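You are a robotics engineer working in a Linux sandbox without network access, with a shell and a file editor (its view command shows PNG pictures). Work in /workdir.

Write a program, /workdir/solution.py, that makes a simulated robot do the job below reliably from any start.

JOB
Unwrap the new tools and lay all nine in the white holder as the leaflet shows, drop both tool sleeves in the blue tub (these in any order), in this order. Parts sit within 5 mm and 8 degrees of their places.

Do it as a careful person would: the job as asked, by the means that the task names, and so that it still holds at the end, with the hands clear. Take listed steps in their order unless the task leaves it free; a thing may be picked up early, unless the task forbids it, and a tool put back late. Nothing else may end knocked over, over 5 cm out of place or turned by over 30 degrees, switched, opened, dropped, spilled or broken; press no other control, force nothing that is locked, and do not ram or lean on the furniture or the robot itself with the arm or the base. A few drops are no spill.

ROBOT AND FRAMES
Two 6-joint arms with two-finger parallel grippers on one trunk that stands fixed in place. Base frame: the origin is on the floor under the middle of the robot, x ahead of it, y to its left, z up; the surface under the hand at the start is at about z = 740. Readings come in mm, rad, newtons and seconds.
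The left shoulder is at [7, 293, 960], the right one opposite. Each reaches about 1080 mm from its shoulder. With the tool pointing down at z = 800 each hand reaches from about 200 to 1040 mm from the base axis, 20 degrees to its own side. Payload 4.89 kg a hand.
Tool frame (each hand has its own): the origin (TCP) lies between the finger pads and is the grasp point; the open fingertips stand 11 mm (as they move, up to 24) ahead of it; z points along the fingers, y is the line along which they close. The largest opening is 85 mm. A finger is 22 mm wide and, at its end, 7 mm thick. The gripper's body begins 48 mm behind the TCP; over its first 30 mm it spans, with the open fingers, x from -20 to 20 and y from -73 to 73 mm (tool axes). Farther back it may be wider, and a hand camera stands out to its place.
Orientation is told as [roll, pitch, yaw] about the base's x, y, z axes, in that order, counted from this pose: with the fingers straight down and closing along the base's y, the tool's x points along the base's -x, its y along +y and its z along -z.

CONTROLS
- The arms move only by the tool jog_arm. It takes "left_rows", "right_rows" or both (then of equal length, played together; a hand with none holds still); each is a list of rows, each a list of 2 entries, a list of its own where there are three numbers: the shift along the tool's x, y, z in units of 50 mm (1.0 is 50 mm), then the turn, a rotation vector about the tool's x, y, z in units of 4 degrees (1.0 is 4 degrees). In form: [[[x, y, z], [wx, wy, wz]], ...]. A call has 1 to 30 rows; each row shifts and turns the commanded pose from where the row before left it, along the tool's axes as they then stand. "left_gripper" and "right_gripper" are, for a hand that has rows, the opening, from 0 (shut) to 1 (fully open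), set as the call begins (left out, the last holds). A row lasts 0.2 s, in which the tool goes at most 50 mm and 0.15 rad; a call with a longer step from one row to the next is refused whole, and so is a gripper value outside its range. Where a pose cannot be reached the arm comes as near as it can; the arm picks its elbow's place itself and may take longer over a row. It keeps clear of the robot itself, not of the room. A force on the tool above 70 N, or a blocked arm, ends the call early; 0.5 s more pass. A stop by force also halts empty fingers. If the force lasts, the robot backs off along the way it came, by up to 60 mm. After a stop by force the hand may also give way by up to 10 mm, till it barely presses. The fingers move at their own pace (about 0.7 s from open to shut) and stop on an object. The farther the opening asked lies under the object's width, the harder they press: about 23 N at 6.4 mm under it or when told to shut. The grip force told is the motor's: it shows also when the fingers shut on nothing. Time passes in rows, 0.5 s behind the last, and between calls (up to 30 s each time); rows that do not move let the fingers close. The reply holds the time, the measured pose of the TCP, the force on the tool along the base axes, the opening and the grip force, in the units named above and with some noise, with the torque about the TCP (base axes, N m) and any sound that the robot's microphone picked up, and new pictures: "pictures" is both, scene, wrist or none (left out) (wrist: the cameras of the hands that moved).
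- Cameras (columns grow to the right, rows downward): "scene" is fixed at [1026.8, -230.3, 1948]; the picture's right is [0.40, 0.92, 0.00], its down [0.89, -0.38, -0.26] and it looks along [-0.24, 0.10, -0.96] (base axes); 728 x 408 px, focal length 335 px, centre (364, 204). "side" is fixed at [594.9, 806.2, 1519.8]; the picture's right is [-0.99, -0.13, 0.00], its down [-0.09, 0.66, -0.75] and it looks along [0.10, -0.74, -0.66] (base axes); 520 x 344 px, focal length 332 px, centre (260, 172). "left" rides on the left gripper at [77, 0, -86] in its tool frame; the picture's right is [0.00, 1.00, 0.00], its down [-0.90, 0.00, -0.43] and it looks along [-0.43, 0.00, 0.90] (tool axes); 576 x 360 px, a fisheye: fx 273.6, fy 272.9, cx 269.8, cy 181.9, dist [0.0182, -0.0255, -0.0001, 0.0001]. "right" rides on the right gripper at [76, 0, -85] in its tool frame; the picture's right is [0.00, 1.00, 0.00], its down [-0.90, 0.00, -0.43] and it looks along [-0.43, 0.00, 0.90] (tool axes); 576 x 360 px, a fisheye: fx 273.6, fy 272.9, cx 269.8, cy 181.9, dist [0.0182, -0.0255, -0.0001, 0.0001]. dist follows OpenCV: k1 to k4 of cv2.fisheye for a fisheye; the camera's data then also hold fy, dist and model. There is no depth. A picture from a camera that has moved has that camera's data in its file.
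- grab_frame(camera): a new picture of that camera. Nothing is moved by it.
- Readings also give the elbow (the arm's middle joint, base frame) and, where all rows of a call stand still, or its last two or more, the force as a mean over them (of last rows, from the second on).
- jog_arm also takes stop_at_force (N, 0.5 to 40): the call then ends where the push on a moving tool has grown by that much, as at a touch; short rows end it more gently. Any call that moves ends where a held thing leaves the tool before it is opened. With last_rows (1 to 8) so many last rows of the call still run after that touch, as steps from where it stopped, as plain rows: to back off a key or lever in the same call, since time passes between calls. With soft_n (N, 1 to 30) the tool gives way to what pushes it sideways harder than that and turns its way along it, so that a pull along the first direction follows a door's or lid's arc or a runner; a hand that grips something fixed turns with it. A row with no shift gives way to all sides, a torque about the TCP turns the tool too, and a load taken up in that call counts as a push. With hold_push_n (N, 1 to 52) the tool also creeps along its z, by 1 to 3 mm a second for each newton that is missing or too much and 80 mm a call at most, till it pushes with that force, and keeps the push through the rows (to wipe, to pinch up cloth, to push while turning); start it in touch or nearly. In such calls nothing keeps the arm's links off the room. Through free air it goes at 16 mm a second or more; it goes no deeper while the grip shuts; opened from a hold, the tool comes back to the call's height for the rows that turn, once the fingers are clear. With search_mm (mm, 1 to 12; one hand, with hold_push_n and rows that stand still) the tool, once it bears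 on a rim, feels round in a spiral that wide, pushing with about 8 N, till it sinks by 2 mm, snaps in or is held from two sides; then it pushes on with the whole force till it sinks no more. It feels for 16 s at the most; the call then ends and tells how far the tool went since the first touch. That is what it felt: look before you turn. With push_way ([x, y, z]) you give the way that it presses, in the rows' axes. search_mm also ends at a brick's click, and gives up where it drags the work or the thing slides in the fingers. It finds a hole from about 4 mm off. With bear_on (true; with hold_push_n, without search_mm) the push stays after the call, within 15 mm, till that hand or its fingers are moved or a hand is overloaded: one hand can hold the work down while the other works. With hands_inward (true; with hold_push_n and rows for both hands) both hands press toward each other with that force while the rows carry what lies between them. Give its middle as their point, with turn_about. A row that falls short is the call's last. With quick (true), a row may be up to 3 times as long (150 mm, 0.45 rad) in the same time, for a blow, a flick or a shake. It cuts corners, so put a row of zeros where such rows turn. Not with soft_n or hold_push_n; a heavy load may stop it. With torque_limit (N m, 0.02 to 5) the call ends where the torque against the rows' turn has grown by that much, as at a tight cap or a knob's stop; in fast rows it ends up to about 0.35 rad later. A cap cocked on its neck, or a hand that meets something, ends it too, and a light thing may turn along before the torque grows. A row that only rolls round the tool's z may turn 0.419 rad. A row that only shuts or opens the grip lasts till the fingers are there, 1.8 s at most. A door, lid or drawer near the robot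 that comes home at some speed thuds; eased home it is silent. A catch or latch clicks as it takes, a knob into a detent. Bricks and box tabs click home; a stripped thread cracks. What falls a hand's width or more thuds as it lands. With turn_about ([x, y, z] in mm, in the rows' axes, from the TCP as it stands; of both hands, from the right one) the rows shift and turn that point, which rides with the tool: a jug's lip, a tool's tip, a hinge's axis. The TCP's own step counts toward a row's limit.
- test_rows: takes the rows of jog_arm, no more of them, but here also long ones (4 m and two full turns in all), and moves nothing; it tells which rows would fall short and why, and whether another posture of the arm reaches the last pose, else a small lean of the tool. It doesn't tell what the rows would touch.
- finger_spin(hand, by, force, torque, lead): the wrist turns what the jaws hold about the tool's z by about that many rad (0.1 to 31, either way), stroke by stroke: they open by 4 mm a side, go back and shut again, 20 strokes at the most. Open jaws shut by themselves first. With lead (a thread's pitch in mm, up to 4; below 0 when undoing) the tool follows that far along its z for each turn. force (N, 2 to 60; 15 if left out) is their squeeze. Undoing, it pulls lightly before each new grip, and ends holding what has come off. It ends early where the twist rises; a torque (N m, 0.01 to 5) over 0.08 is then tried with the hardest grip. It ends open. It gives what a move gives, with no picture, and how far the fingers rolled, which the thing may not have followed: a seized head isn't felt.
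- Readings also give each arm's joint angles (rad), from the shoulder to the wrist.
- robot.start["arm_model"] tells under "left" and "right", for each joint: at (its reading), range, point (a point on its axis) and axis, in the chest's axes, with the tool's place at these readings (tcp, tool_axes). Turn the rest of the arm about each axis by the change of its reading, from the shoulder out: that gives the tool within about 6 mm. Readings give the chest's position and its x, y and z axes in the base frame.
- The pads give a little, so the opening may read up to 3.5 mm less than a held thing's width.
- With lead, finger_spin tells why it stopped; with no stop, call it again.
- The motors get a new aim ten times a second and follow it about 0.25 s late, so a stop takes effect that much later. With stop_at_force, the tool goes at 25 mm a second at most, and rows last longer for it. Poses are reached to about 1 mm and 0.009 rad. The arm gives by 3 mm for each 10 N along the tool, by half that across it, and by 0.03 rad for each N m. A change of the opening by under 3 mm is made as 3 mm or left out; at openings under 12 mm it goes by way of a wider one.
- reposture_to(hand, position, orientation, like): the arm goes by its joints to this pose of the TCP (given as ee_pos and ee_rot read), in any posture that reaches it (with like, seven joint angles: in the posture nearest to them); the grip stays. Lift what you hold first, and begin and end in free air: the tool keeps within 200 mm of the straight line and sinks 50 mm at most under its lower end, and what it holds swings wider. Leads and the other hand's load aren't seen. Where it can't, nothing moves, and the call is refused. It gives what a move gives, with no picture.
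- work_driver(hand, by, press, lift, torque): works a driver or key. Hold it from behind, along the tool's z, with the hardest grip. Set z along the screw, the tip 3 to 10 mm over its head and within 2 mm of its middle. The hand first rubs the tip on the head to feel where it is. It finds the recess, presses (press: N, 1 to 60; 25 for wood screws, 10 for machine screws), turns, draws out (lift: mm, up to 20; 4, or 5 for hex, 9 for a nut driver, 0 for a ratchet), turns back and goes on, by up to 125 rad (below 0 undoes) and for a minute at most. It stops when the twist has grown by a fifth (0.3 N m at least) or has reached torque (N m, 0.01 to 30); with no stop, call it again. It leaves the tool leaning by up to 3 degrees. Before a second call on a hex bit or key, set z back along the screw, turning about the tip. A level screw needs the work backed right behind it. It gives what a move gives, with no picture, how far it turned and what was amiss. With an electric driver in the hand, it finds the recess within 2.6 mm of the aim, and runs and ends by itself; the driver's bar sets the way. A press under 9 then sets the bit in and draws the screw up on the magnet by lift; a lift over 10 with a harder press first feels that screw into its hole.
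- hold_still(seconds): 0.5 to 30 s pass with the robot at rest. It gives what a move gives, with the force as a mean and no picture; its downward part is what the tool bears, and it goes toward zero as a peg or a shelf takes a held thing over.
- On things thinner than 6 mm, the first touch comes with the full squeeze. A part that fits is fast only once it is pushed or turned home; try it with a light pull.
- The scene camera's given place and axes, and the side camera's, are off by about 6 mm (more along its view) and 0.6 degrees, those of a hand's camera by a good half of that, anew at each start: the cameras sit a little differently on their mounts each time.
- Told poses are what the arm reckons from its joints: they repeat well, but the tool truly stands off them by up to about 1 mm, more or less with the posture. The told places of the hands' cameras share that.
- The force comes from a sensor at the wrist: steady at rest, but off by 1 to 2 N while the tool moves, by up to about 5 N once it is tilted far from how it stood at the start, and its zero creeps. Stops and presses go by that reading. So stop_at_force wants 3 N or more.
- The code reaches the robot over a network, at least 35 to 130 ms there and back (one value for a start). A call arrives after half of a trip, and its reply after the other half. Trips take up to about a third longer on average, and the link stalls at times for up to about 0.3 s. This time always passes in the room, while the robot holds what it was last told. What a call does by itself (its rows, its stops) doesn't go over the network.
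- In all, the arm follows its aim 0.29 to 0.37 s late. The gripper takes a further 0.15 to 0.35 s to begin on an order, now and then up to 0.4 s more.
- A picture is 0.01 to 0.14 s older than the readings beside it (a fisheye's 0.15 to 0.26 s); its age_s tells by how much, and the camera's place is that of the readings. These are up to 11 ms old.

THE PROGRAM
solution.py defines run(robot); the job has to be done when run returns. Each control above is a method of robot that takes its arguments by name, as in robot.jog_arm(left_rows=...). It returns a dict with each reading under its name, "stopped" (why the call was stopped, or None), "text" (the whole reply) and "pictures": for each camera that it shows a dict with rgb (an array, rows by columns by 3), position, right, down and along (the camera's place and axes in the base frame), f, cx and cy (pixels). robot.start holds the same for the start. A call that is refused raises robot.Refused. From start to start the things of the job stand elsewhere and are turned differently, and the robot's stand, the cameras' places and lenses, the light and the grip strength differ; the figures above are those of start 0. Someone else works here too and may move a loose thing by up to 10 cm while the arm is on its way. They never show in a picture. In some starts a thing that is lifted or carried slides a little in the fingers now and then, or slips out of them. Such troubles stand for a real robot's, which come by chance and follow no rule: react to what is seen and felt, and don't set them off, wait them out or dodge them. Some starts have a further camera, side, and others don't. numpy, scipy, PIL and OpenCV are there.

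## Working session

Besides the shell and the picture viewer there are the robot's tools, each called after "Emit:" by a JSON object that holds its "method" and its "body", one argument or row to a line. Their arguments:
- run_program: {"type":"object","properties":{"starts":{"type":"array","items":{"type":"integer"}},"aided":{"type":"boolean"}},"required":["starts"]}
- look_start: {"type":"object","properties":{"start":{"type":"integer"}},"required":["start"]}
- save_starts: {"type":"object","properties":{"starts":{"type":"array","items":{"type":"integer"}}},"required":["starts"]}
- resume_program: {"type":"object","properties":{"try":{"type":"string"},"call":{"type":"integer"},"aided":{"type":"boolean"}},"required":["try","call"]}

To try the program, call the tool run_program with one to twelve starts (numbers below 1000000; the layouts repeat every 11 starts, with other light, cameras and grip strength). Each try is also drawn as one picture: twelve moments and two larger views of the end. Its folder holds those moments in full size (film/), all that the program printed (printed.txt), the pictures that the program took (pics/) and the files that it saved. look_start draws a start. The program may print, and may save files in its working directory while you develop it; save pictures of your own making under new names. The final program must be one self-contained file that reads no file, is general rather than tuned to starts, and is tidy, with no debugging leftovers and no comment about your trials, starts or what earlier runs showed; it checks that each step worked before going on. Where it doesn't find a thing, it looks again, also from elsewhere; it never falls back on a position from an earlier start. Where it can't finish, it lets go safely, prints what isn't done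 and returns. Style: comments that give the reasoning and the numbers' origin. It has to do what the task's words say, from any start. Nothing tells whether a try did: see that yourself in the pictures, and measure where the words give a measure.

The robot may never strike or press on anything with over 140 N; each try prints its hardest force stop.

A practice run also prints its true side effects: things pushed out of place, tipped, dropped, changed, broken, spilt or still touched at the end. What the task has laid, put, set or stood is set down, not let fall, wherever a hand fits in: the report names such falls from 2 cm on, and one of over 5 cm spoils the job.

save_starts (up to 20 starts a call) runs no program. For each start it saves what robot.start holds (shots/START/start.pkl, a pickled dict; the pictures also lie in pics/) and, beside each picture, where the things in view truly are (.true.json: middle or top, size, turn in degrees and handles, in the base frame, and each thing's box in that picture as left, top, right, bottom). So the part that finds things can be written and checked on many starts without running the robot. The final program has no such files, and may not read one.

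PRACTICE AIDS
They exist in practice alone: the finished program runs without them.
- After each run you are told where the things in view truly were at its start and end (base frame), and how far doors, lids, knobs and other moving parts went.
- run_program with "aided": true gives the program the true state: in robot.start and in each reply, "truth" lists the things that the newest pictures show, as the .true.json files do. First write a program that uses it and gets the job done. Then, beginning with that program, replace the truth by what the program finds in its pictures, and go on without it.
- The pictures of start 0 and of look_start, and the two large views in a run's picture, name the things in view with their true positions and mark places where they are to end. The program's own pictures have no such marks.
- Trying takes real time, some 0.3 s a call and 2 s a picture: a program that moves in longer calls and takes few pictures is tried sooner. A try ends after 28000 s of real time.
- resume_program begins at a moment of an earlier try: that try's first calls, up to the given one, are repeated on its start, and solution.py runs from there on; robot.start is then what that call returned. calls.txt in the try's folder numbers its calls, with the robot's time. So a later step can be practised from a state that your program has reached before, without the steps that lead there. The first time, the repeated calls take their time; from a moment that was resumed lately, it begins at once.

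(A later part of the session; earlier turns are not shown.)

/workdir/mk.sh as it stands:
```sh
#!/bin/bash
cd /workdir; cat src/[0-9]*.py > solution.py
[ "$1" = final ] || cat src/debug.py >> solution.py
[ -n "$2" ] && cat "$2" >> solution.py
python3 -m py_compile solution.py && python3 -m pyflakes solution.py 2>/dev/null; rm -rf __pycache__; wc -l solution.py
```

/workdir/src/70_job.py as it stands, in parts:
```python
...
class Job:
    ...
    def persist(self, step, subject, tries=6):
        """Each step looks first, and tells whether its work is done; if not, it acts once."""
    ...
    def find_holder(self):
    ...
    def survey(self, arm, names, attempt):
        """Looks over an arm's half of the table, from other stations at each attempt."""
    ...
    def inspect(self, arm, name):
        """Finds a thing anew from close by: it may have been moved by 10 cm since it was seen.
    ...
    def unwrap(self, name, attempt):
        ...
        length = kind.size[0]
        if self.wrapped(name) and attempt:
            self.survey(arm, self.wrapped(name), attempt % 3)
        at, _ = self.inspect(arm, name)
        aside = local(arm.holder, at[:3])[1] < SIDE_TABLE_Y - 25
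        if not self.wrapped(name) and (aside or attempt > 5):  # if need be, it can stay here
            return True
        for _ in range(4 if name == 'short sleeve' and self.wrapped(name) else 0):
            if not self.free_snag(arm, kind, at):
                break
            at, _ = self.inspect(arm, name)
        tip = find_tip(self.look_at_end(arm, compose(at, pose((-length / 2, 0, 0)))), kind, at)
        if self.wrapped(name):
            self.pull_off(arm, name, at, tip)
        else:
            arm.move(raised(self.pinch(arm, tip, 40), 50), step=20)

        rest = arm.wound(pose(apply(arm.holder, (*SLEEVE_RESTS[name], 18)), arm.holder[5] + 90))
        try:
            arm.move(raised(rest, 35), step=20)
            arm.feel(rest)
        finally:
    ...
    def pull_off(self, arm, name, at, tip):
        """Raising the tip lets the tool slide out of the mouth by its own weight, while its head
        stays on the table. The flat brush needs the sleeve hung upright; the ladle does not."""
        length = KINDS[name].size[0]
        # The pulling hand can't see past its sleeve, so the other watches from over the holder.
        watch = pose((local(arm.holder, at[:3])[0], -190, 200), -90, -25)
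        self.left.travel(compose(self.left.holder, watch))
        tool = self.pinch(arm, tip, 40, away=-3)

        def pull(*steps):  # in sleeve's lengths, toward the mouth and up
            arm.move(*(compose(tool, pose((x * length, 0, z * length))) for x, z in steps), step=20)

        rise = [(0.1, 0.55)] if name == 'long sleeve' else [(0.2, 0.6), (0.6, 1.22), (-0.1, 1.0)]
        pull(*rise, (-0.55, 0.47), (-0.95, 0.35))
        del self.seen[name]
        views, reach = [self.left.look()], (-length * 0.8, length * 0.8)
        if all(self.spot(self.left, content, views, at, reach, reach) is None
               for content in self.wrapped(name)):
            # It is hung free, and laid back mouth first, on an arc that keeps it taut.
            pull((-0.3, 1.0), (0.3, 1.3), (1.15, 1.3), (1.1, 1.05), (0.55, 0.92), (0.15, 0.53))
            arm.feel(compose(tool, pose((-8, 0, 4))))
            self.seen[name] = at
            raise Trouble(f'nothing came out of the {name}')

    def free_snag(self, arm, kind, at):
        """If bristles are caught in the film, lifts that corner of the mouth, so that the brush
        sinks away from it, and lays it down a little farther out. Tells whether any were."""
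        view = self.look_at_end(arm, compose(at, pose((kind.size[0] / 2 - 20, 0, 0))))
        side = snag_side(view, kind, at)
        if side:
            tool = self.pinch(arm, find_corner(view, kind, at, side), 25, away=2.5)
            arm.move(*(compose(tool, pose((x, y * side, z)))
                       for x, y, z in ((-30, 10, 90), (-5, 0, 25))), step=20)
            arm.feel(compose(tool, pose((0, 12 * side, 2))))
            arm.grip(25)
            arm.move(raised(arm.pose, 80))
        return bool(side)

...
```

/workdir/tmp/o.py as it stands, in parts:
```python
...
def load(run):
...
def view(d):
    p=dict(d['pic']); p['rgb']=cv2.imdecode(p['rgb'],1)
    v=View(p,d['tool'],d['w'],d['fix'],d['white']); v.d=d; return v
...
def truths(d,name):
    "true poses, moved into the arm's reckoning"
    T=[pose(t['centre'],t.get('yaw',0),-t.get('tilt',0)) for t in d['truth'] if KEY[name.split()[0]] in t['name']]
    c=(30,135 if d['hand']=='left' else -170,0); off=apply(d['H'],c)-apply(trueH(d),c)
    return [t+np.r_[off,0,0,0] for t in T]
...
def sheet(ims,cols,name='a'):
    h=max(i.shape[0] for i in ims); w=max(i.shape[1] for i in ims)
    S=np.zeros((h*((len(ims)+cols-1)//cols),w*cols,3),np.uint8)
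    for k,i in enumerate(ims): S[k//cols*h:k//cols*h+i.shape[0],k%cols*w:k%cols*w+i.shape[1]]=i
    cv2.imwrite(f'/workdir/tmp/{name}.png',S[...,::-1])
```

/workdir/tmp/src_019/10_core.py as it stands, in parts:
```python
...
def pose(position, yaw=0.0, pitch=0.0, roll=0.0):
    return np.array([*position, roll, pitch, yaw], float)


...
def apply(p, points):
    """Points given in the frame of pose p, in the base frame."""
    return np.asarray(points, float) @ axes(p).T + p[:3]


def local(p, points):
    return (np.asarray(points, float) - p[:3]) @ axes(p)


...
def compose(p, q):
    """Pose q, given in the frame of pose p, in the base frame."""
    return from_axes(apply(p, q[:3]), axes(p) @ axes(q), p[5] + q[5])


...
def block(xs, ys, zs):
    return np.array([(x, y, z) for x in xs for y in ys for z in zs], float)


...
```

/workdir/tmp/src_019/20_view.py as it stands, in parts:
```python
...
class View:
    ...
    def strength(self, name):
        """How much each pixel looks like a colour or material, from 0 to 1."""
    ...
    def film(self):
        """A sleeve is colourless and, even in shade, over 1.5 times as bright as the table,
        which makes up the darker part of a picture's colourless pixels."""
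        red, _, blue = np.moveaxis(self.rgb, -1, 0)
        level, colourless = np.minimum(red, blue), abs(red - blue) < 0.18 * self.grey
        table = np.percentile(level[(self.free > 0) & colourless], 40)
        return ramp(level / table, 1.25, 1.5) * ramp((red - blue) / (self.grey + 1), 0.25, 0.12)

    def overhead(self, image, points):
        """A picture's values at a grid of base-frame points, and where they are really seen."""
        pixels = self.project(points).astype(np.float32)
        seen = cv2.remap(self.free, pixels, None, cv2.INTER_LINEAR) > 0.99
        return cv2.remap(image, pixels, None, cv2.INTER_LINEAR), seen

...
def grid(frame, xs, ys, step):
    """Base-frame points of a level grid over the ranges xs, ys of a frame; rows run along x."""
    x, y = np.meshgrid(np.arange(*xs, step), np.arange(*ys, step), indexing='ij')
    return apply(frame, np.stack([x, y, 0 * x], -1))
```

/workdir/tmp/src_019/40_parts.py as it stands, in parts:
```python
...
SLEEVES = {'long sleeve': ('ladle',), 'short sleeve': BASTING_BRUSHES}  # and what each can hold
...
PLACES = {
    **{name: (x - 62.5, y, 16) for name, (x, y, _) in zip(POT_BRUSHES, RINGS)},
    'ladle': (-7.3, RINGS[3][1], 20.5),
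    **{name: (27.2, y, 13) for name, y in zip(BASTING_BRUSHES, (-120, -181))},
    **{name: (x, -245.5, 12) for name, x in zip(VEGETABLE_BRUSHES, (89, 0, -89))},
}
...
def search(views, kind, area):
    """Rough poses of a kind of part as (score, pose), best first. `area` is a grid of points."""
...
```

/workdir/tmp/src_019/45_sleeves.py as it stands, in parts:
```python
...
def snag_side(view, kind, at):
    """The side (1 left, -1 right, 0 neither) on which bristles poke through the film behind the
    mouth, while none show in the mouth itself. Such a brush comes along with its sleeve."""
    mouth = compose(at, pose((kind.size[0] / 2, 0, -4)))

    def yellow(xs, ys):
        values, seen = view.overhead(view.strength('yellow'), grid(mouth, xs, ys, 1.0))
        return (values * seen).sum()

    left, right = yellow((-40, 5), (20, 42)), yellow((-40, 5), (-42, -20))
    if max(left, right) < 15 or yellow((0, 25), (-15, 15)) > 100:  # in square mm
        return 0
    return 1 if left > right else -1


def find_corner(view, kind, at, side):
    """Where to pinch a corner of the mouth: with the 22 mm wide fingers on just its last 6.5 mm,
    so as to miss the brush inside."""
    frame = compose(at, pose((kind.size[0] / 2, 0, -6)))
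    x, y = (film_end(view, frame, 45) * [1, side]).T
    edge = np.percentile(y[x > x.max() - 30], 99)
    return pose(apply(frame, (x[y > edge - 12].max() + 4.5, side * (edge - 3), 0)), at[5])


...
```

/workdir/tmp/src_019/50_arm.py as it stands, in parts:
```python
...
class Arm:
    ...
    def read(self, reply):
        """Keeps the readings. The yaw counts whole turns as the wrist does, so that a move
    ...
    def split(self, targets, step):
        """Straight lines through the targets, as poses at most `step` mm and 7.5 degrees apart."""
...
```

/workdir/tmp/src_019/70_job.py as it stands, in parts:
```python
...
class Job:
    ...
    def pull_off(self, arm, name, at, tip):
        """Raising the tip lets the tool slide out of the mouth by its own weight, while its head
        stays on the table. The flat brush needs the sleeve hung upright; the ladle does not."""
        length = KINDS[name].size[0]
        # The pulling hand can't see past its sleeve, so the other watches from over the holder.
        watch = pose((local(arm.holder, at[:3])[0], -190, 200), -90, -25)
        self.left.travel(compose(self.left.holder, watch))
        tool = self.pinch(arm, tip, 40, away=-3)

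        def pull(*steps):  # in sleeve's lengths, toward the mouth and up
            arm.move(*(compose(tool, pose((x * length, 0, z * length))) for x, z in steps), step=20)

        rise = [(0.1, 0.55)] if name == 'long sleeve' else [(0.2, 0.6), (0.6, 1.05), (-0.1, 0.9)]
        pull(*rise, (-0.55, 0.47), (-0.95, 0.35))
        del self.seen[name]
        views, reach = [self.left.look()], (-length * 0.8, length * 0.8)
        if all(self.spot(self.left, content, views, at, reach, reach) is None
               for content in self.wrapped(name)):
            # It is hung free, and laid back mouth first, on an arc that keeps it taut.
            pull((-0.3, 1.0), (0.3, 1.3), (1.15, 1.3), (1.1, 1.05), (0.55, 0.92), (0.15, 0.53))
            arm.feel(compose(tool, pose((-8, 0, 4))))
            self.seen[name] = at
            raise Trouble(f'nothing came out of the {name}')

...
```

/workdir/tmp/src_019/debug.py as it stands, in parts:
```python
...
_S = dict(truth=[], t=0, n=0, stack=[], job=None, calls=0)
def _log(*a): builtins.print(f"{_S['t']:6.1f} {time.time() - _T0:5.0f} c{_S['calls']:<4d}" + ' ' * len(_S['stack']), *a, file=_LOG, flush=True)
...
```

View /workdir/tmp/a.png

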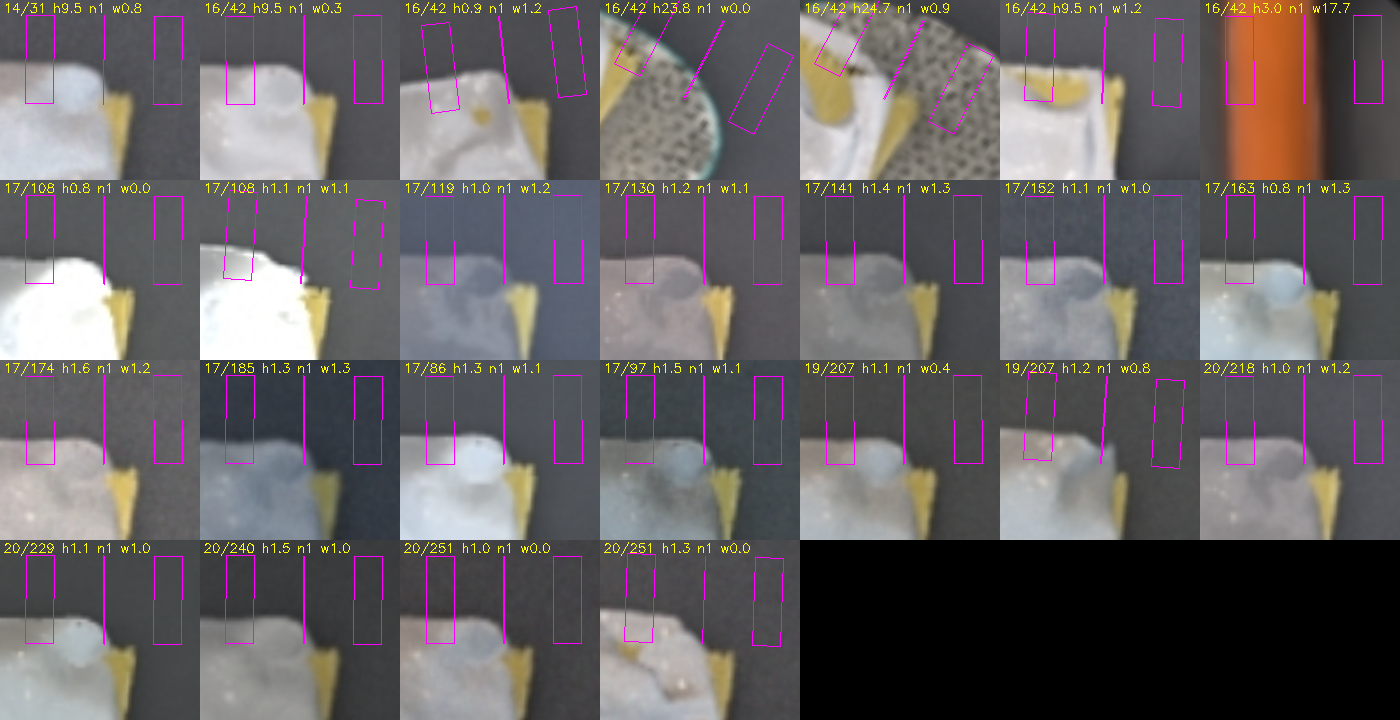

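```bash
cd /workdir && python3 - <<'E'
def sub(p,a,b):
    s=open(p).read(); assert s.count(a)==1,(p,a,s.count(a)); open(p,'w').write(s.replace(a,b))
J='src/70_job.py'; S='src/45_sleeves.py'
sub(J,"[(0.2, 0.6), (0.6, 1.22), (-0.1, 1.0)]","[(0.2, 0.6), (0.6, 1.05), (-0.1, 0.9)]")
sub(J,"find_corner(view, kind, at, side), 25, away=2.5)","find_corner(view, kind, at, side), 18, away=2.5)")
sub(S,"side * (edge - 3), 0)","side * (edge - 8), 0)")
sub(S,"if max(left, right) < 15 or","if max(left, right) < 4 or")
sub(S,"""so as to miss the brush inside.""","""so as to miss the brush inside, and 8 mm in from its side, so that both fingers find film.""")
E
cat > tmp/t_yel.py <<'E'
exec(open('/workdir/tmp/o.py').read())
import re
for run in [r_.split('/')[-1] for p in sys.argv[1].split(',') for r_ in sorted(glob.glob(f'/workdir/runs/{p}*'))]:
    if int(run.split('start')[1])%11==9: continue
    D=None; out=[]
    for l in open(f'/workdir/runs/{run}/log.txt'):
        m=re.search(r'view v(\d+)',l)
        if m: n=int(m[1])
        m=re.search(r'spot short sleeve (\[.*?\])',l)
        if m: at=np.array(eval(m[1]))
        if '< snag_side' in l:
            D=load(run); v=view(D[n]); mouth=compose(at,pose((89,0,-4)))
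            def yellow(xs,ys):
                values,seen=v.overhead(v.strength('yellow'),grid(mouth,xs,ys,1.0)); return round((values*seen).sum())
            out.append(f'{yellow((-40,5),(20,42))}/{yellow((-40,5),(-42,-20))}/{yellow((0,25),(-15,15))}')
    if out: print(f"L{int(run.split('start')[1])%11}:",' '.join(out),end=' | ')
E
python3 tmp/t_yel.py 014,016,018,019,020
cat > dev/t_snag.py <<'E'
def print(*a): _log('PRINT', *a)
def _work(self):
    self.find_holder()
    for arm in self.arms: self.persist(self.calibrate, arm)
    self.survey(self.right, ['tub', *list(PLACES)[3:], *SLEEVES], 0)
    self.persist(self.unwrap, 'short sleeve', 4)
    self.inspect(self.right, 'cream basting brush')
    _log('RESULT', [(t['centre'], t.get('yaw'), t.get('tilt')) for t in _S['truth'] if 'cream' in t['name']])
Job.work = _work
E
./mk.sh dev dev/t_snag.py; awk 'length>100{print FILENAME": "FNR": "length}' src/[0-9]*.py
```

```text
L0: 1/0/614 | L1: 0/0/0 | L2: 0/8/337 | L4: 0/19/196 | L6: 0/0/0 | L7: 24/0/547 | L0: 55/0/638 89/0/547 83/0/497 116/0/361 100/0/417 | L1: 0/0/0 | L2: 9/29/285 | L4: 0/39/124 | L6: 0/0/0 | L7: 76/0/467 159/0/226 | L0: 60/0/631 | L1: 0/0/0 | L2: 11/31/274 | L4: 0/40/131 | L6: 0/0/0 | L7: 96/0/406 | L2: 14/21/274 | L4: 0/31/122 | L6: 0/0/0 | L7: 89/0/414 100/0/422 | L0: 57/0/636 | L1: 0/0/0 | L2: 16/23/279 | L4: 0/20/108 | L6: 0/0/0 | L0: 51/0/624 | L1: 0/0/0 | 1623 solution.py
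```

```bash
cd /workdir && sed 's/%11==9: continue/%11!=9: continue/' tmp/t_yel.py > tmp/t_yel9.py && python3 tmp/t_yel9.py 014,016,017,019,020
```

```text
L9: 0/65/0 | L9: 0/67/0 0/78/0 0/88/0 0/91/0 0/32/0 0/71/0 | L9: 0/65/0 0/59/0 0/0/0 | L9: 0/67/0 0/0/0 | L9: 0/71/0 0/0/0 | L9: 0/71/0 0/0/0 | L9: 0/69/0 0/0/0 | L9: 0/65/0 0/0/0 | L9: 0/76/0 0/0/0 | L9: 0/66/0 0/0/0 | L9: 0/68/0 0/0/0 | L9: 0/71/0 0/0/0 | L9: 0/69/0 0/27/0 0/0/0 0/0/0 | L9: 0/76/0 0/0/0 | L9: 0/67/0 0/0/0 | L9: 0/76/0 0/0/0 | L9: 0/59/0 0/52/0 0/10/0 | 
```

```bash
cd /workdir && sed -i 's/yellow((0, 25), (-15, 15)) > 100:/yellow((0, 25), (-15, 15)) > 25:/' src/45_sleeves.py && ./mk.sh dev dev/t_snag.py
```

```text
1623 solution.py
```

Emit:
{"method": "run_program", "body": {
  "starts": [262,273,284,295,306,317,328,339,251,207],
  "aided": true
}}

```text
start 262: the program ran to its end; ended at 181 s after 108 calls; force stops 0; side effects: none; picture: runs/021_start262/film.png
truly, at the start (base frame, mm): blue-handled pot brush middle [555.0, 376.0, 754.0], turned 86.0 degrees; green-handled pot brush middle [690.0, 386.0, 754.0], turned 89.0 degrees; orange-handled pot brush middle [811.0, 381.0, 754.0], turned 90.0 degrees; gravy ladle middle [563.0, -442.0, 746.0], turned 90.0 degrees; cream basting brush middle [667.0, -422.0, 746.0], turned 84.0 degrees; red basting brush middle [702.0, -564.0, 746.0], turned -11.0 degrees; teal vegetable brush middle [764.0, -403.0, 752.0], turned 160.0 degrees; teal vegetable brush middle [888.0, -445.0, 752.0], turned -134.0 degrees; teal vegetable brush middle [878.0, -544.0, 752.0], turned 171.0 degrees; tool sleeve middle [563.0, -455.0, 746.0]; blue tub middle [1012.0, -184.0, 777.0], turned 51.0 degrees; tool sleeve middle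 [665.0, -427.0, 746.0]
truly, at the end (base frame, mm): blue-handled pot brush middle [555.0, 376.0, 754.0], turned 86.0 degrees; green-handled pot brush middle [690.0, 386.0, 754.0], turned 89.0 degrees; orange-handled pot brush middle [811.0, 381.0, 754.0], turned 90.0 degrees; gravy ladle middle [563.0, -442.0, 746.0], turned 90.0 degrees; cream basting brush middle [671.0, -396.0, 746.0], turned 88.0 degrees; red basting brush middle [702.0, -564.0, 746.0], turned -11.0 degrees; teal vegetable brush middle [764.0, -403.0, 752.0], turned 160.0 degrees; teal vegetable brush middle [888.0, -445.0, 752.0], turned -134.0 degrees; teal vegetable brush middle [878.0, -544.0, 752.0], turned 171.0 degrees; tool sleeve middle [563.0, -455.0, 746.0]; blue tub middle [1012.0, -184.0, 777.0], turned 51.0 degrees; tool sleeve middle [636.0, -771.0, 751.0]

start 273: the program ran to its end; ended at 179 s after 108 calls; force stops 0; side effects: none; picture: runs/021_start273/film.png
truly, at the start (base frame, mm): blue-handled pot brush middle [555.0, 376.0, 754.0], turned 86.0 degrees; green-handled pot brush middle [690.0, 386.0, 754.0], turned 89.0 degrees; orange-handled pot brush middle [811.0, 381.0, 754.0], turned 90.0 degrees; gravy ladle middle [563.0, -442.0, 746.0], turned 90.0 degrees; cream basting brush middle [667.0, -422.0, 746.0], turned 84.0 degrees; red basting brush middle [702.0, -564.0, 746.0], turned -11.0 degrees; teal vegetable brush middle [764.0, -403.0, 752.0], turned 160.0 degrees; teal vegetable brush middle [888.0, -445.0, 752.0], turned -134.0 degrees; teal vegetable brush middle [878.0, -544.0, 752.0], turned 171.0 degrees; tool sleeve middle [563.0, -455.0, 746.0]; blue tub middle [1012.0, -184.0, 777.0], turned 51.0 degrees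; tool sleeve middle [665.0, -427.0, 746.0]
truly, at the end (base frame, mm): blue-handled pot brush middle [555.0, 376.0, 754.0], turned 86.0 degrees; green-handled pot brush middle [690.0, 386.0, 754.0], turned 89.0 degrees; orange-handled pot brush middle [811.0, 381.0, 754.0], turned 90.0 degrees; gravy ladle middle [563.0, -442.0, 746.0], turned 90.0 degrees; cream basting brush middle [667.0, -399.0, 746.0], turned 77.0 degrees; red basting brush middle [702.0, -564.0, 746.0], turned -11.0 degrees; teal vegetable brush middle [764.0, -403.0, 752.0], turned 160.0 degrees; teal vegetable brush middle [888.0, -445.0, 752.0], turned -134.0 degrees; teal vegetable brush middle [878.0, -544.0, 752.0], turned 171.0 degrees; tool sleeve middle [563.0, -455.0, 746.0]; blue tub middle [1012.0, -184.0, 777.0], turned 51.0 degrees; tool sleeve middle [625.0, -777.0, 755.0]

start 284: the program ran to its end; ended at 185 s after 111 calls; force stops 0; side effects: none; picture: runs/021_start284/film.png
truly, at the start (base frame, mm): blue-handled pot brush middle [555.0, 376.0, 754.0], turned 86.0 degrees; green-handled pot brush middle [690.0, 386.0, 754.0], turned 89.0 degrees; orange-handled pot brush middle [811.0, 381.0, 754.0], turned 90.0 degrees; gravy ladle middle [563.0, -442.0, 746.0], turned 90.0 degrees; cream basting brush middle [667.0, -422.0, 746.0], turned 84.0 degrees; red basting brush middle [702.0, -564.0, 746.0], turned -11.0 degrees; teal vegetable brush middle [764.0, -403.0, 752.0], turned 160.0 degrees; teal vegetable brush middle [888.0, -445.0, 752.0], turned -134.0 degrees; teal vegetable brush middle [878.0, -544.0, 752.0], turned 171.0 degrees; tool sleeve middle [563.0, -455.0, 746.0]; blue tub middle [1012.0, -184.0, 777.0],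 turned 51.0 degrees; tool sleeve middle [665.0, -427.0, 746.0]; tea towel middle [842.0, -718.0, 760.0], its own corners [[954.0, -793.0, 769.0], [954.0, -644.0, 745.0], [741.0, -644.0, 745.0], [732.0, -789.0, 764.0]], 25% lying open; white towel tub middle [843.0, -720.0, 765.0], turned -90.0 degrees
truly, at the end (base frame, mm): blue-handled pot brush middle [555.0, 376.0, 754.0], turned 86.0 degrees; green-handled pot brush middle [690.0, 386.0, 754.0], turned 89.0 degrees; orange-handled pot brush middle [811.0, 381.0, 754.0], turned 90.0 degrees; gravy ladle middle [562.0, -444.0, 746.0], turned 91.0 degrees; cream basting brush middle [654.0, -404.0, 746.0], turned 138.0 degrees; red basting brush middle [702.0, -564.0, 746.0], turned -11.0 degrees; teal vegetable brush middle [764.0, -403.0, 752.0], turned 160.0 degrees; teal vegetable brush middle [888.0, -445.0, 752.0], turned -134.0 degrees; teal vegetable brush middle [878.0, -544.0, 752.0], turned 171.0 degrees; tool sleeve middle [561.0, -456.0, 746.0]; blue tub middle [1012.0, -184.0, 777.0], turned 51.0 degrees; tool sleeve middle [630.0, -771.0, 750.0]

start 295: the program ran to its end; ended at 184 s after 108 calls; force stops 0; side effects: none; picture: runs/021_start295/film.png
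truly, at the start (base frame, mm): blue-handled pot brush middle [555.0, 376.0, 754.0], turned 86.0 degrees; green-handled pot brush middle [690.0, 386.0, 754.0], turned 89.0 degrees; orange-handled pot brush middle [812.0, 381.0, 754.0], turned 90.0 degrees; gravy ladle middle [563.0, -443.0, 746.0], turned 90.0 degrees; cream basting brush middle [667.0, -423.0, 746.0], turned 84.0 degrees; red basting brush middle [702.0, -564.0, 746.0], turned -11.0 degrees; teal vegetable brush middle [763.0, -403.0, 752.0], turned 160.0 degrees; teal vegetable brush middle [888.0, -445.0, 752.0], turned -134.0 degrees; teal vegetable brush middle [877.0, -545.0, 752.0], turned 171.0 degrees; tool sleeve middle [563.0, -455.0, 746.0]; blue tub middle [1012.0, -184.0, 777.0], turned 51.0 degrees; tool sleeve middle [665.0, -427.0, 746.0]
truly, at the end (base frame, mm): blue-handled pot brush middle [555.0, 376.0, 754.0], turned 86.0 degrees; green-handled pot brush middle [690.0, 386.0, 754.0], turned 89.0 degrees; orange-handled pot brush middle [812.0, 381.0, 754.0], turned 90.0 degrees; gravy ladle middle [563.0, -443.0, 746.0], turned 90.0 degrees; cream basting brush middle [674.0, -401.0, 746.0], turned 99.0 degrees; red basting brush middle [702.0, -564.0, 746.0], turned -11.0 degrees; teal vegetable brush middle [763.0, -403.0, 752.0], turned 160.0 degrees; teal vegetable brush middle [888.0, -445.0, 752.0], turned -134.0 degrees; teal vegetable brush middle [877.0, -545.0, 752.0], turned 171.0 degrees; tool sleeve middle [563.0, -455.0, 746.0]; blue tub middle [1012.0, -184.0, 777.0], turned 51.0 degrees; tool sleeve middle [645.0, -775.0, 748.0]

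start 306: the program ran to its end; ended at 190 s after 111 calls; force stops 0; side effects: none; picture: runs/021_start306/film.png
truly, at the start (base frame, mm): blue-handled pot brush middle [555.0, 376.0, 754.0], turned 86.0 degrees; green-handled pot brush middle [690.0, 386.0, 754.0], turned 89.0 degrees; orange-handled pot brush middle [811.0, 381.0, 754.0], turned 90.0 degrees; gravy ladle middle [563.0, -442.0, 746.0], turned 90.0 degrees; cream basting brush middle [667.0, -422.0, 746.0], turned 84.0 degrees; red basting brush middle [702.0, -564.0, 746.0], turned -11.0 degrees; teal vegetable brush middle [764.0, -403.0, 752.0], turned 160.0 degrees; teal vegetable brush middle [888.0, -445.0, 752.0], turned -134.0 degrees; teal vegetable brush middle [878.0, -544.0, 752.0], turned 171.0 degrees; tool sleeve middle [563.0, -455.0, 746.0]; blue tub middle [1012.0, -184.0, 777.0], turned 51.0 degrees; tool sleeve middle [665.0, -427.0, 746.0]; tea towel middle [842.0, -718.0, 760.0], its own corners [[954.0, -793.0, 769.0], [954.0, -644.0, 745.0], [741.0, -644.0, 745.0], [732.0, -789.0, 764.0]], 25% lying open
truly, at the end (base frame, mm): blue-handled pot brush middle [555.0, 376.0, 754.0], turned 86.0 degrees; green-handled pot brush middle [690.0, 386.0, 754.0], turned 89.0 degrees; orange-handled pot brush middle [811.0, 381.0, 754.0], turned 90.0 degrees; gravy ladle middle [563.0, -442.0, 746.0], turned 90.0 degrees; cream basting brush middle [692.0, -402.0, 746.0], turned 105.0 degrees; red basting brush middle [754.0, -579.0, 746.0], turned -11.0 degrees; teal vegetable brush middle [764.0, -403.0, 752.0], turned 160.0 degrees; teal vegetable brush middle [888.0, -445.0, 752.0], turned -134.0 degrees; teal vegetable brush middle [878.0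, -544.0, 752.0], turned 171.0 degrees; tool sleeve middle [563.0, -455.0, 746.0]; blue tub middle [1012.0, -184.0, 777.0], turned 51.0 degrees; tool sleeve middle [644.0, -778.0, 756.0]

start 317: the program ran to its end; ended at 364 s after 244 calls; force stops 0; side effects: none; picture: runs/021_start317/film.png
truly, at the start (base frame, mm): blue-handled pot brush middle [555.0, 376.0, 754.0], turned 86.0 degrees; green-handled pot brush middle [690.0, 386.0, 754.0], turned 89.0 degrees; orange-handled pot brush middle [812.0, 381.0, 754.0], turned 90.0 degrees; gravy ladle middle [563.0, -443.0, 746.0], turned 90.0 degrees; cream basting brush middle [667.0, -423.0, 746.0], turned 84.0 degrees; red basting brush middle [702.0, -564.0, 746.0], turned -11.0 degrees; teal vegetable brush middle [763.0, -403.0, 752.0], turned 160.0 degrees; teal vegetable brush middle [888.0, -445.0, 752.0], turned -134.0 degrees; teal vegetable brush middle [877.0, -545.0, 752.0], turned 171.0 degrees; tool sleeve middle [563.0, -455.0, 746.0]; blue tub middle [1012.0, -184.0, 777.0], turned 51.0 degrees; tool sleeve middle [665.0, -427.0, 746.0]
truly, at the end (base frame, mm): blue-handled pot brush middle [555.0, 376.0, 754.0], turned 86.0 degrees; green-handled pot brush middle [690.0, 386.0, 754.0], turned 89.0 degrees; orange-handled pot brush middle [812.0, 381.0, 754.0], turned 90.0 degrees; cream basting brush middle [665.0, -430.0, 746.0], turned 86.0 degrees; red basting brush middle [702.0, -564.0, 746.0], turned -11.0 degrees; teal vegetable brush middle [763.0, -403.0, 752.0], turned 160.0 degrees; teal vegetable brush middle [888.0, -445.0, 752.0], turned -134.0 degrees; teal vegetable brush middle [877.0, -545.0, 752.0], turned 171.0 degrees; tool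 sleeve middle [563.0, -455.0, 746.0]; blue tub middle [1012.0, -184.0, 777.0], turned 51.0 degrees; tool sleeve middle [665.0, -426.0, 747.0]

start 328: the program ran to its end; ended at 177 s after 108 calls; force stops 0; side effects: none; picture: runs/021_start328/film.png
truly, at the start (base frame, mm): blue-handled pot brush middle [555.0, 376.0, 754.0], turned 86.0 degrees; green-handled pot brush middle [690.0, 386.0, 754.0], turned 89.0 degrees; orange-handled pot brush middle [811.0, 381.0, 754.0], turned 90.0 degrees; gravy ladle middle [563.0, -442.0, 746.0], turned 90.0 degrees; cream basting brush middle [667.0, -422.0, 746.0], turned 84.0 degrees; red basting brush middle [702.0, -564.0, 746.0], turned -11.0 degrees; teal vegetable brush middle [764.0, -403.0, 752.0], turned 160.0 degrees; teal vegetable brush middle [888.0, -445.0, 752.0], turned -134.0 degrees; teal vegetable brush middle [878.0, -544.0, 752.0], turned 171.0 degrees; tool sleeve middle [563.0, -455.0, 746.0]; blue tub middle [1012.0, -184.0, 777.0], turned 51.0 degrees; tool sleeve middle [665.0, -427.0, 746.0]
truly, at the end (base frame, mm): blue-handled pot brush middle [555.0, 376.0, 754.0], turned 86.0 degrees; green-handled pot brush middle [690.0, 386.0, 754.0], turned 89.0 degrees; orange-handled pot brush middle [811.0, 381.0, 754.0], turned 90.0 degrees; gravy ladle middle [563.0, -442.0, 746.0], turned 90.0 degrees; cream basting brush middle [675.0, -404.0, 746.0], turned 92.0 degrees; red basting brush middle [702.0, -564.0, 746.0], turned -11.0 degrees; teal vegetable brush middle [764.0, -403.0, 752.0], turned 160.0 degrees; teal vegetable brush middle [888.0, -445.0, 752.0], turned -134.0 degrees; teal vegetable brush middle [878.0, -544.0, 752.0], turned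 171.0 degrees; tool sleeve middle [563.0, -455.0, 746.0]; blue tub middle [1012.0, -184.0, 777.0], turned 51.0 degrees; tool sleeve middle [655.0, -776.0, 755.0]

start 339: the program ran to its end; ended at 174 s after 108 calls; force stops 0; side effects: none; picture: runs/021_start339/film.png
truly, at the start (base frame, mm): blue-handled pot brush middle [555.0, 376.0, 754.0], turned 86.0 degrees; green-handled pot brush middle [690.0, 386.0, 754.0], turned 89.0 degrees; orange-handled pot brush middle [812.0, 381.0, 754.0], turned 90.0 degrees; gravy ladle middle [563.0, -443.0, 746.0], turned 90.0 degrees; cream basting brush middle [667.0, -423.0, 746.0], turned 84.0 degrees; red basting brush middle [702.0, -564.0, 746.0], turned -11.0 degrees; teal vegetable brush middle [763.0, -403.0, 752.0], turned 160.0 degrees; teal vegetable brush middle [888.0, -445.0, 752.0], turned -134.0 degrees; teal vegetable brush middle [877.0, -545.0, 752.0], turned 171.0 degrees; tool sleeve middle [563.0, -455.0, 746.0]; blue tub middle [1012.0, -184.0, 777.0], turned 51.0 degrees; tool sleeve middle [665.0, -427.0, 746.0]
truly, at the end (base frame, mm): blue-handled pot brush middle [555.0, 376.0, 754.0], turned 86.0 degrees; green-handled pot brush middle [690.0, 386.0, 754.0], turned 89.0 degrees; orange-handled pot brush middle [812.0, 381.0, 754.0], turned 90.0 degrees; gravy ladle middle [563.0, -443.0, 746.0], turned 90.0 degrees; cream basting brush middle [688.0, -409.0, 746.0], turned 109.0 degrees; red basting brush middle [702.0, -564.0, 746.0], turned -11.0 degrees; teal vegetable brush middle [763.0, -403.0, 752.0], turned 160.0 degrees; teal vegetable brush middle [888.0, -445.0, 752.0], turned -134.0 degrees; teal vegetable brush middle [877.0, -545.0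, 752.0], turned 171.0 degrees; tool sleeve middle [563.0, -455.0, 746.0]; blue tub middle [1012.0, -184.0, 777.0], turned 51.0 degrees; tool sleeve middle [645.0, -774.0, 750.0]

start 251: the program ran to its end; ended at 172 s after 111 calls; force stops 0; side effects: none; picture: runs/021_start251/film.png
truly, at the start (base frame, mm): blue-handled pot brush middle [555.0, 376.0, 754.0], turned 86.0 degrees; green-handled pot brush middle [690.0, 386.0, 754.0], turned 89.0 degrees; orange-handled pot brush middle [811.0, 381.0, 754.0], turned 90.0 degrees; gravy ladle middle [563.0, -442.0, 746.0], turned 90.0 degrees; cream basting brush middle [667.0, -422.0, 746.0], turned 84.0 degrees; red basting brush middle [702.0, -564.0, 746.0], turned -11.0 degrees; teal vegetable brush middle [764.0, -403.0, 752.0], turned 160.0 degrees; teal vegetable brush middle [888.0, -445.0, 752.0], turned -134.0 degrees; teal vegetable brush middle [878.0, -544.0, 752.0], turned 171.0 degrees; tool sleeve middle [563.0, -455.0, 746.0]; blue tub middle [1012.0, -184.0, 777.0], turned 51.0 degrees; tool sleeve middle [665.0, -427.0, 746.0]; tool row leaflet middle [979.0, 226.0, 873.0], turned -88.0 degrees
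truly, at the end (base frame, mm): blue-handled pot brush middle [555.0, 376.0, 754.0], turned 86.0 degrees; green-handled pot brush middle [690.0, 386.0, 754.0], turned 89.0 degrees; orange-handled pot brush middle [811.0, 381.0, 754.0], turned 90.0 degrees; gravy ladle middle [563.0, -442.0, 746.0], turned 90.0 degrees; cream basting brush middle [676.0, -392.0, 746.0], turned 92.0 degrees; red basting brush middle [702.0, -564.0, 746.0], turned -11.0 degrees; teal vegetable brush middle [764.0, -403.0, 752.0], turned 160.0 degrees; teal vegetable brush middle [888.0, -445.0, 752.0], turned -134.0 degrees; teal vegetable brush middle [878.0, -544.0, 752.0], turned 171.0 degrees; tool sleeve middle [563.0, -455.0, 746.0]; blue tub middle [1012.0, -184.0, 777.0], turned 51.0 degrees; tool sleeve middle [660.0, -782.0, 752.0]

start 207: the program ran to its end; ended at 479 s after 281 calls; force stops 0; side effects: none; picture: runs/021_start207/film.png
truly, at the start (base frame, mm): blue-handled pot brush middle [555.0, 376.0, 754.0], turned 86.0 degrees; green-handled pot brush middle [690.0, 386.0, 754.0], turned 89.0 degrees; orange-handled pot brush middle [811.0, 381.0, 754.0], turned 90.0 degrees; gravy ladle middle [563.0, -442.0, 746.0], turned 90.0 degrees; cream basting brush middle [667.0, -422.0, 746.0], turned 84.0 degrees; red basting brush middle [702.0, -564.0, 746.0], turned -11.0 degrees; teal vegetable brush middle [764.0, -403.0, 752.0], turned 160.0 degrees; teal vegetable brush middle [888.0, -445.0, 752.0], turned -134.0 degrees; teal vegetable brush middle [878.0, -544.0, 752.0], turned 171.0 degrees; tool sleeve middle [563.0, -455.0, 746.0]; blue tub middle [1012.0, -184.0, 777.0], turned 51.0 degrees; tool sleeve middle [665.0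, -427.0, 746.0]
truly, at the end (base frame, mm): blue-handled pot brush middle [555.0, 376.0, 754.0], turned 86.0 degrees; green-handled pot brush middle [690.0, 386.0, 754.0], turned 89.0 degrees; orange-handled pot brush middle [811.0, 381.0, 754.0], turned 90.0 degrees; gravy ladle middle [563.0, -442.0, 746.0], turned 90.0 degrees; cream basting brush middle [792.0, -510.0, 746.0], turned 133.0 degrees; red basting brush middle [702.0, -564.0, 746.0], turned -11.0 degrees; teal vegetable brush middle [766.0, -402.0, 752.0], turned 158.0 degrees; teal vegetable brush middle [888.0, -445.0, 752.0], turned -134.0 degrees; teal vegetable brush middle [878.0, -544.0, 752.0], turned 171.0 degrees; tool sleeve middle [563.0, -455.0, 746.0]; blue tub middle [1012.0, -184.0, 777.0], turned 51.0 degrees; tool sleeve middle [736.0, -468.0, 757.0]
```

```bash
cd /workdir; python3 tmp/t_corner.py 021;  grep -H -E "RESULT|PRINT [TG]|FORCE" runs/021*/log.txt | sed -E 's/runs.021_start//; s/.log.txt//; s/ +/ /g' | cut -c1-120
```

```text
021_start207 y0/70 w0.8 y0/0 NOTHING y124/6 NOTHING y128/2 NOTHING
021_start251 y0/61 w1.2 y0/0
021_start262 y0/64 w1.1 y0/0
021_start273 y0/67 w1.2 y0/0
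021_start284 y0/74 w1.2 y0/0
021_start295 y0/68 w1.1 y0/0
021_start306 y0/68 w1.3 y0/0
021_start317 y0/68 w0.7 y0/13 w0.7 y0/13 w0.3 y0/16 w1.3 y0/7 w0.0
021_start328 y0/73 w1.2 y0/0
021_start339 y0/71 w0.8 y0/0
207: 170.8 417 c102 PRINT Trying again: nothing came out of the short sleeve
207: 260.2 868 c149 PRINT Trying again: nothing came out of the short sleeve
207: 351.7 1150 c196 PRINT Trying again: nothing came out of the short sleeve
207: 465.8 1284 c277 PRINT Going on without it: the short sleeve is not to be found
207: 472.7 1290 c280 RESULT [([792.0, -510.0, 746.0], 133.0, 0)]
251: 167.1 302 c110 RESULT [([676.0, -392.0, 746.0], 92.0, 0)]
262: 175.9 329 c107 RESULT [([671.0, -396.0, 746.0], 88.0, 0)]
273: 174.6 414 c107 RESULT [([667.0, -399.0, 746.0], 77.0, 0)]
284: 178.6 387 c110 RESULT [([654.0, -404.0, 746.0], 138.0, 0)]
295: 179.1 539 c107 RESULT [([674.0, -401.0, 746.0], 99.0, 0)]
306: 184.6 374 c110 RESULT [([692.0, -402.0, 746.0], 105.0, 0)]
317: 118.4 126 c75 PRINT Trying again: the fingers closed to 1 mm on the sleeve
317: 168.3 194 c108 PRINT Trying again: the fingers closed to 1 mm on the sleeve
317: 218.9 266 c141 PRINT Trying again: the fingers closed to 0 mm on the sleeve
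317: 277.0 412 c182 PRINT Trying again: the fingers closed to 0 mm on the sleeve
317: 356.9 544 c241 PRINT Giving up: the cream basting brush is not to be found
328: 172.2 315 c107 RESULT [([675.0, -404.0, 746.0], 92.0, 0)]
339: 168.3 342 c107 RESULT [([688.0, -409.0, 746.0], 109.0, 0)]
```

View /workdir/tmp/a.png

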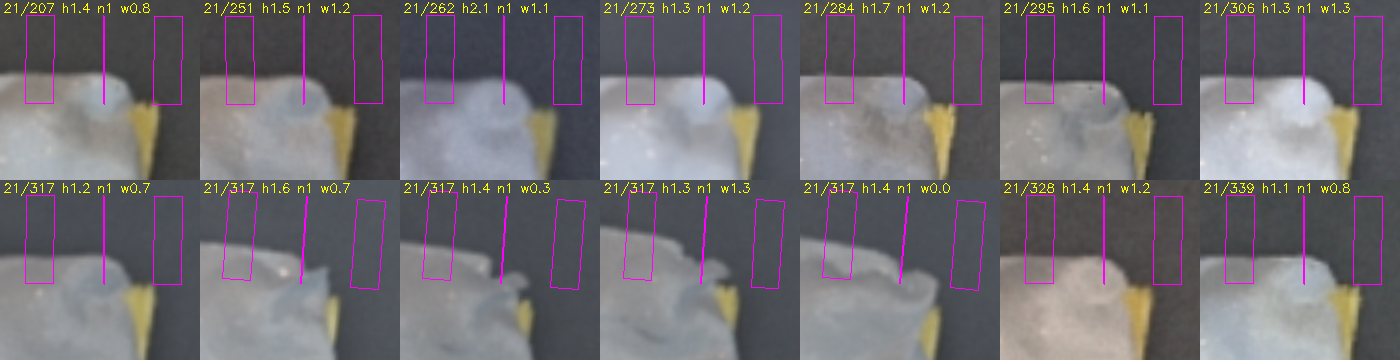

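```bash
cd /workdir && cat > tmp/t_seq.py <<'E'
exec(open('/workdir/tmp/o.py').read())
D=load(sys.argv[1]); ims=[]
for d in D:
    st=d['stack']
    if st and st[-1] in ('free_snag','pull_off'):
        v=view(d); T=truths(d,'cream basting brush')
        if st[-1]=='free_snag':
            m=d['seen']['short sleeve']; F=compose(m,pose((70,0,-5))); A=grid(F,(-45,45),(-45,45),0.33)[::-1,::-1]
            im,_=v.overhead(v.picture['rgb'],A); im=np.ascontiguousarray(im)
            if T:
                q=local(F,apply(T[0],block((26,73.5),(-21.5,21.5),[0])))[:,:2]; cv2.polylines(im,[cv2.convexHull((([45,45]-q)/0.33)[:,::-1].astype(np.int32))],True,(0,255,0),1)
        else: im=cv2.resize(v.picture['rgb'][170:340,185:355],(273,273),interpolation=cv2.INTER_CUBIC)
        cv2.putText(im,f"v{d['n']} {st[-1]}",(3,12),0,0.45,(255,255,0),1); ims.append(im)
        print(d['n'],[(t['centre'],t.get('yaw'),t.get('tilt')) for t in d['truth'] if 'cream' in t['name']])
sheet(ims,4)
E
python3 tmp/t_seq.py 021_start207; grep -iE "friction|grip strength" runs/021_start207/*.txt | head -3; python3 - <<'E'
import pickle
s=pickle.load(open('/workdir/shots/0/start.pkl','rb')); print(s.keys())
E
```

```text
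22 [([667.0, -422.0, 746.0], 84.0, 0)]
25 [([721.0, -421.0, 746.0], 127.0, 0)]
27 [([813.0, -549.0, 768.0], 135.0, 19)]
36 [([707.0, -419.0, 746.0], 133.0, 0)]
38 [([832.0, -547.0, 772.0], 136.0, 22)]
47 [([706.0, -437.0, 746.0], 142.0, 0)]
49 [([839.0, -538.0, 768.0], 142.0, 19)]
dict_keys(['stopped', 'text', 't', 'left_ee_pos', 'left_ee_rot', 'left_ft_force', 'left_moment', 'left_width', 'left_finger_force', 'left_joint angles', 'left_elbow', 'right_ee_pos', 'right_ee_rot', 'right_ft_force', 'right_moment', 'right_width', 'right_finger_force', 'right_joint angles', 'right_elbow', 'chest position', 'chest axes', 'pictures', 'arm_model'])
```

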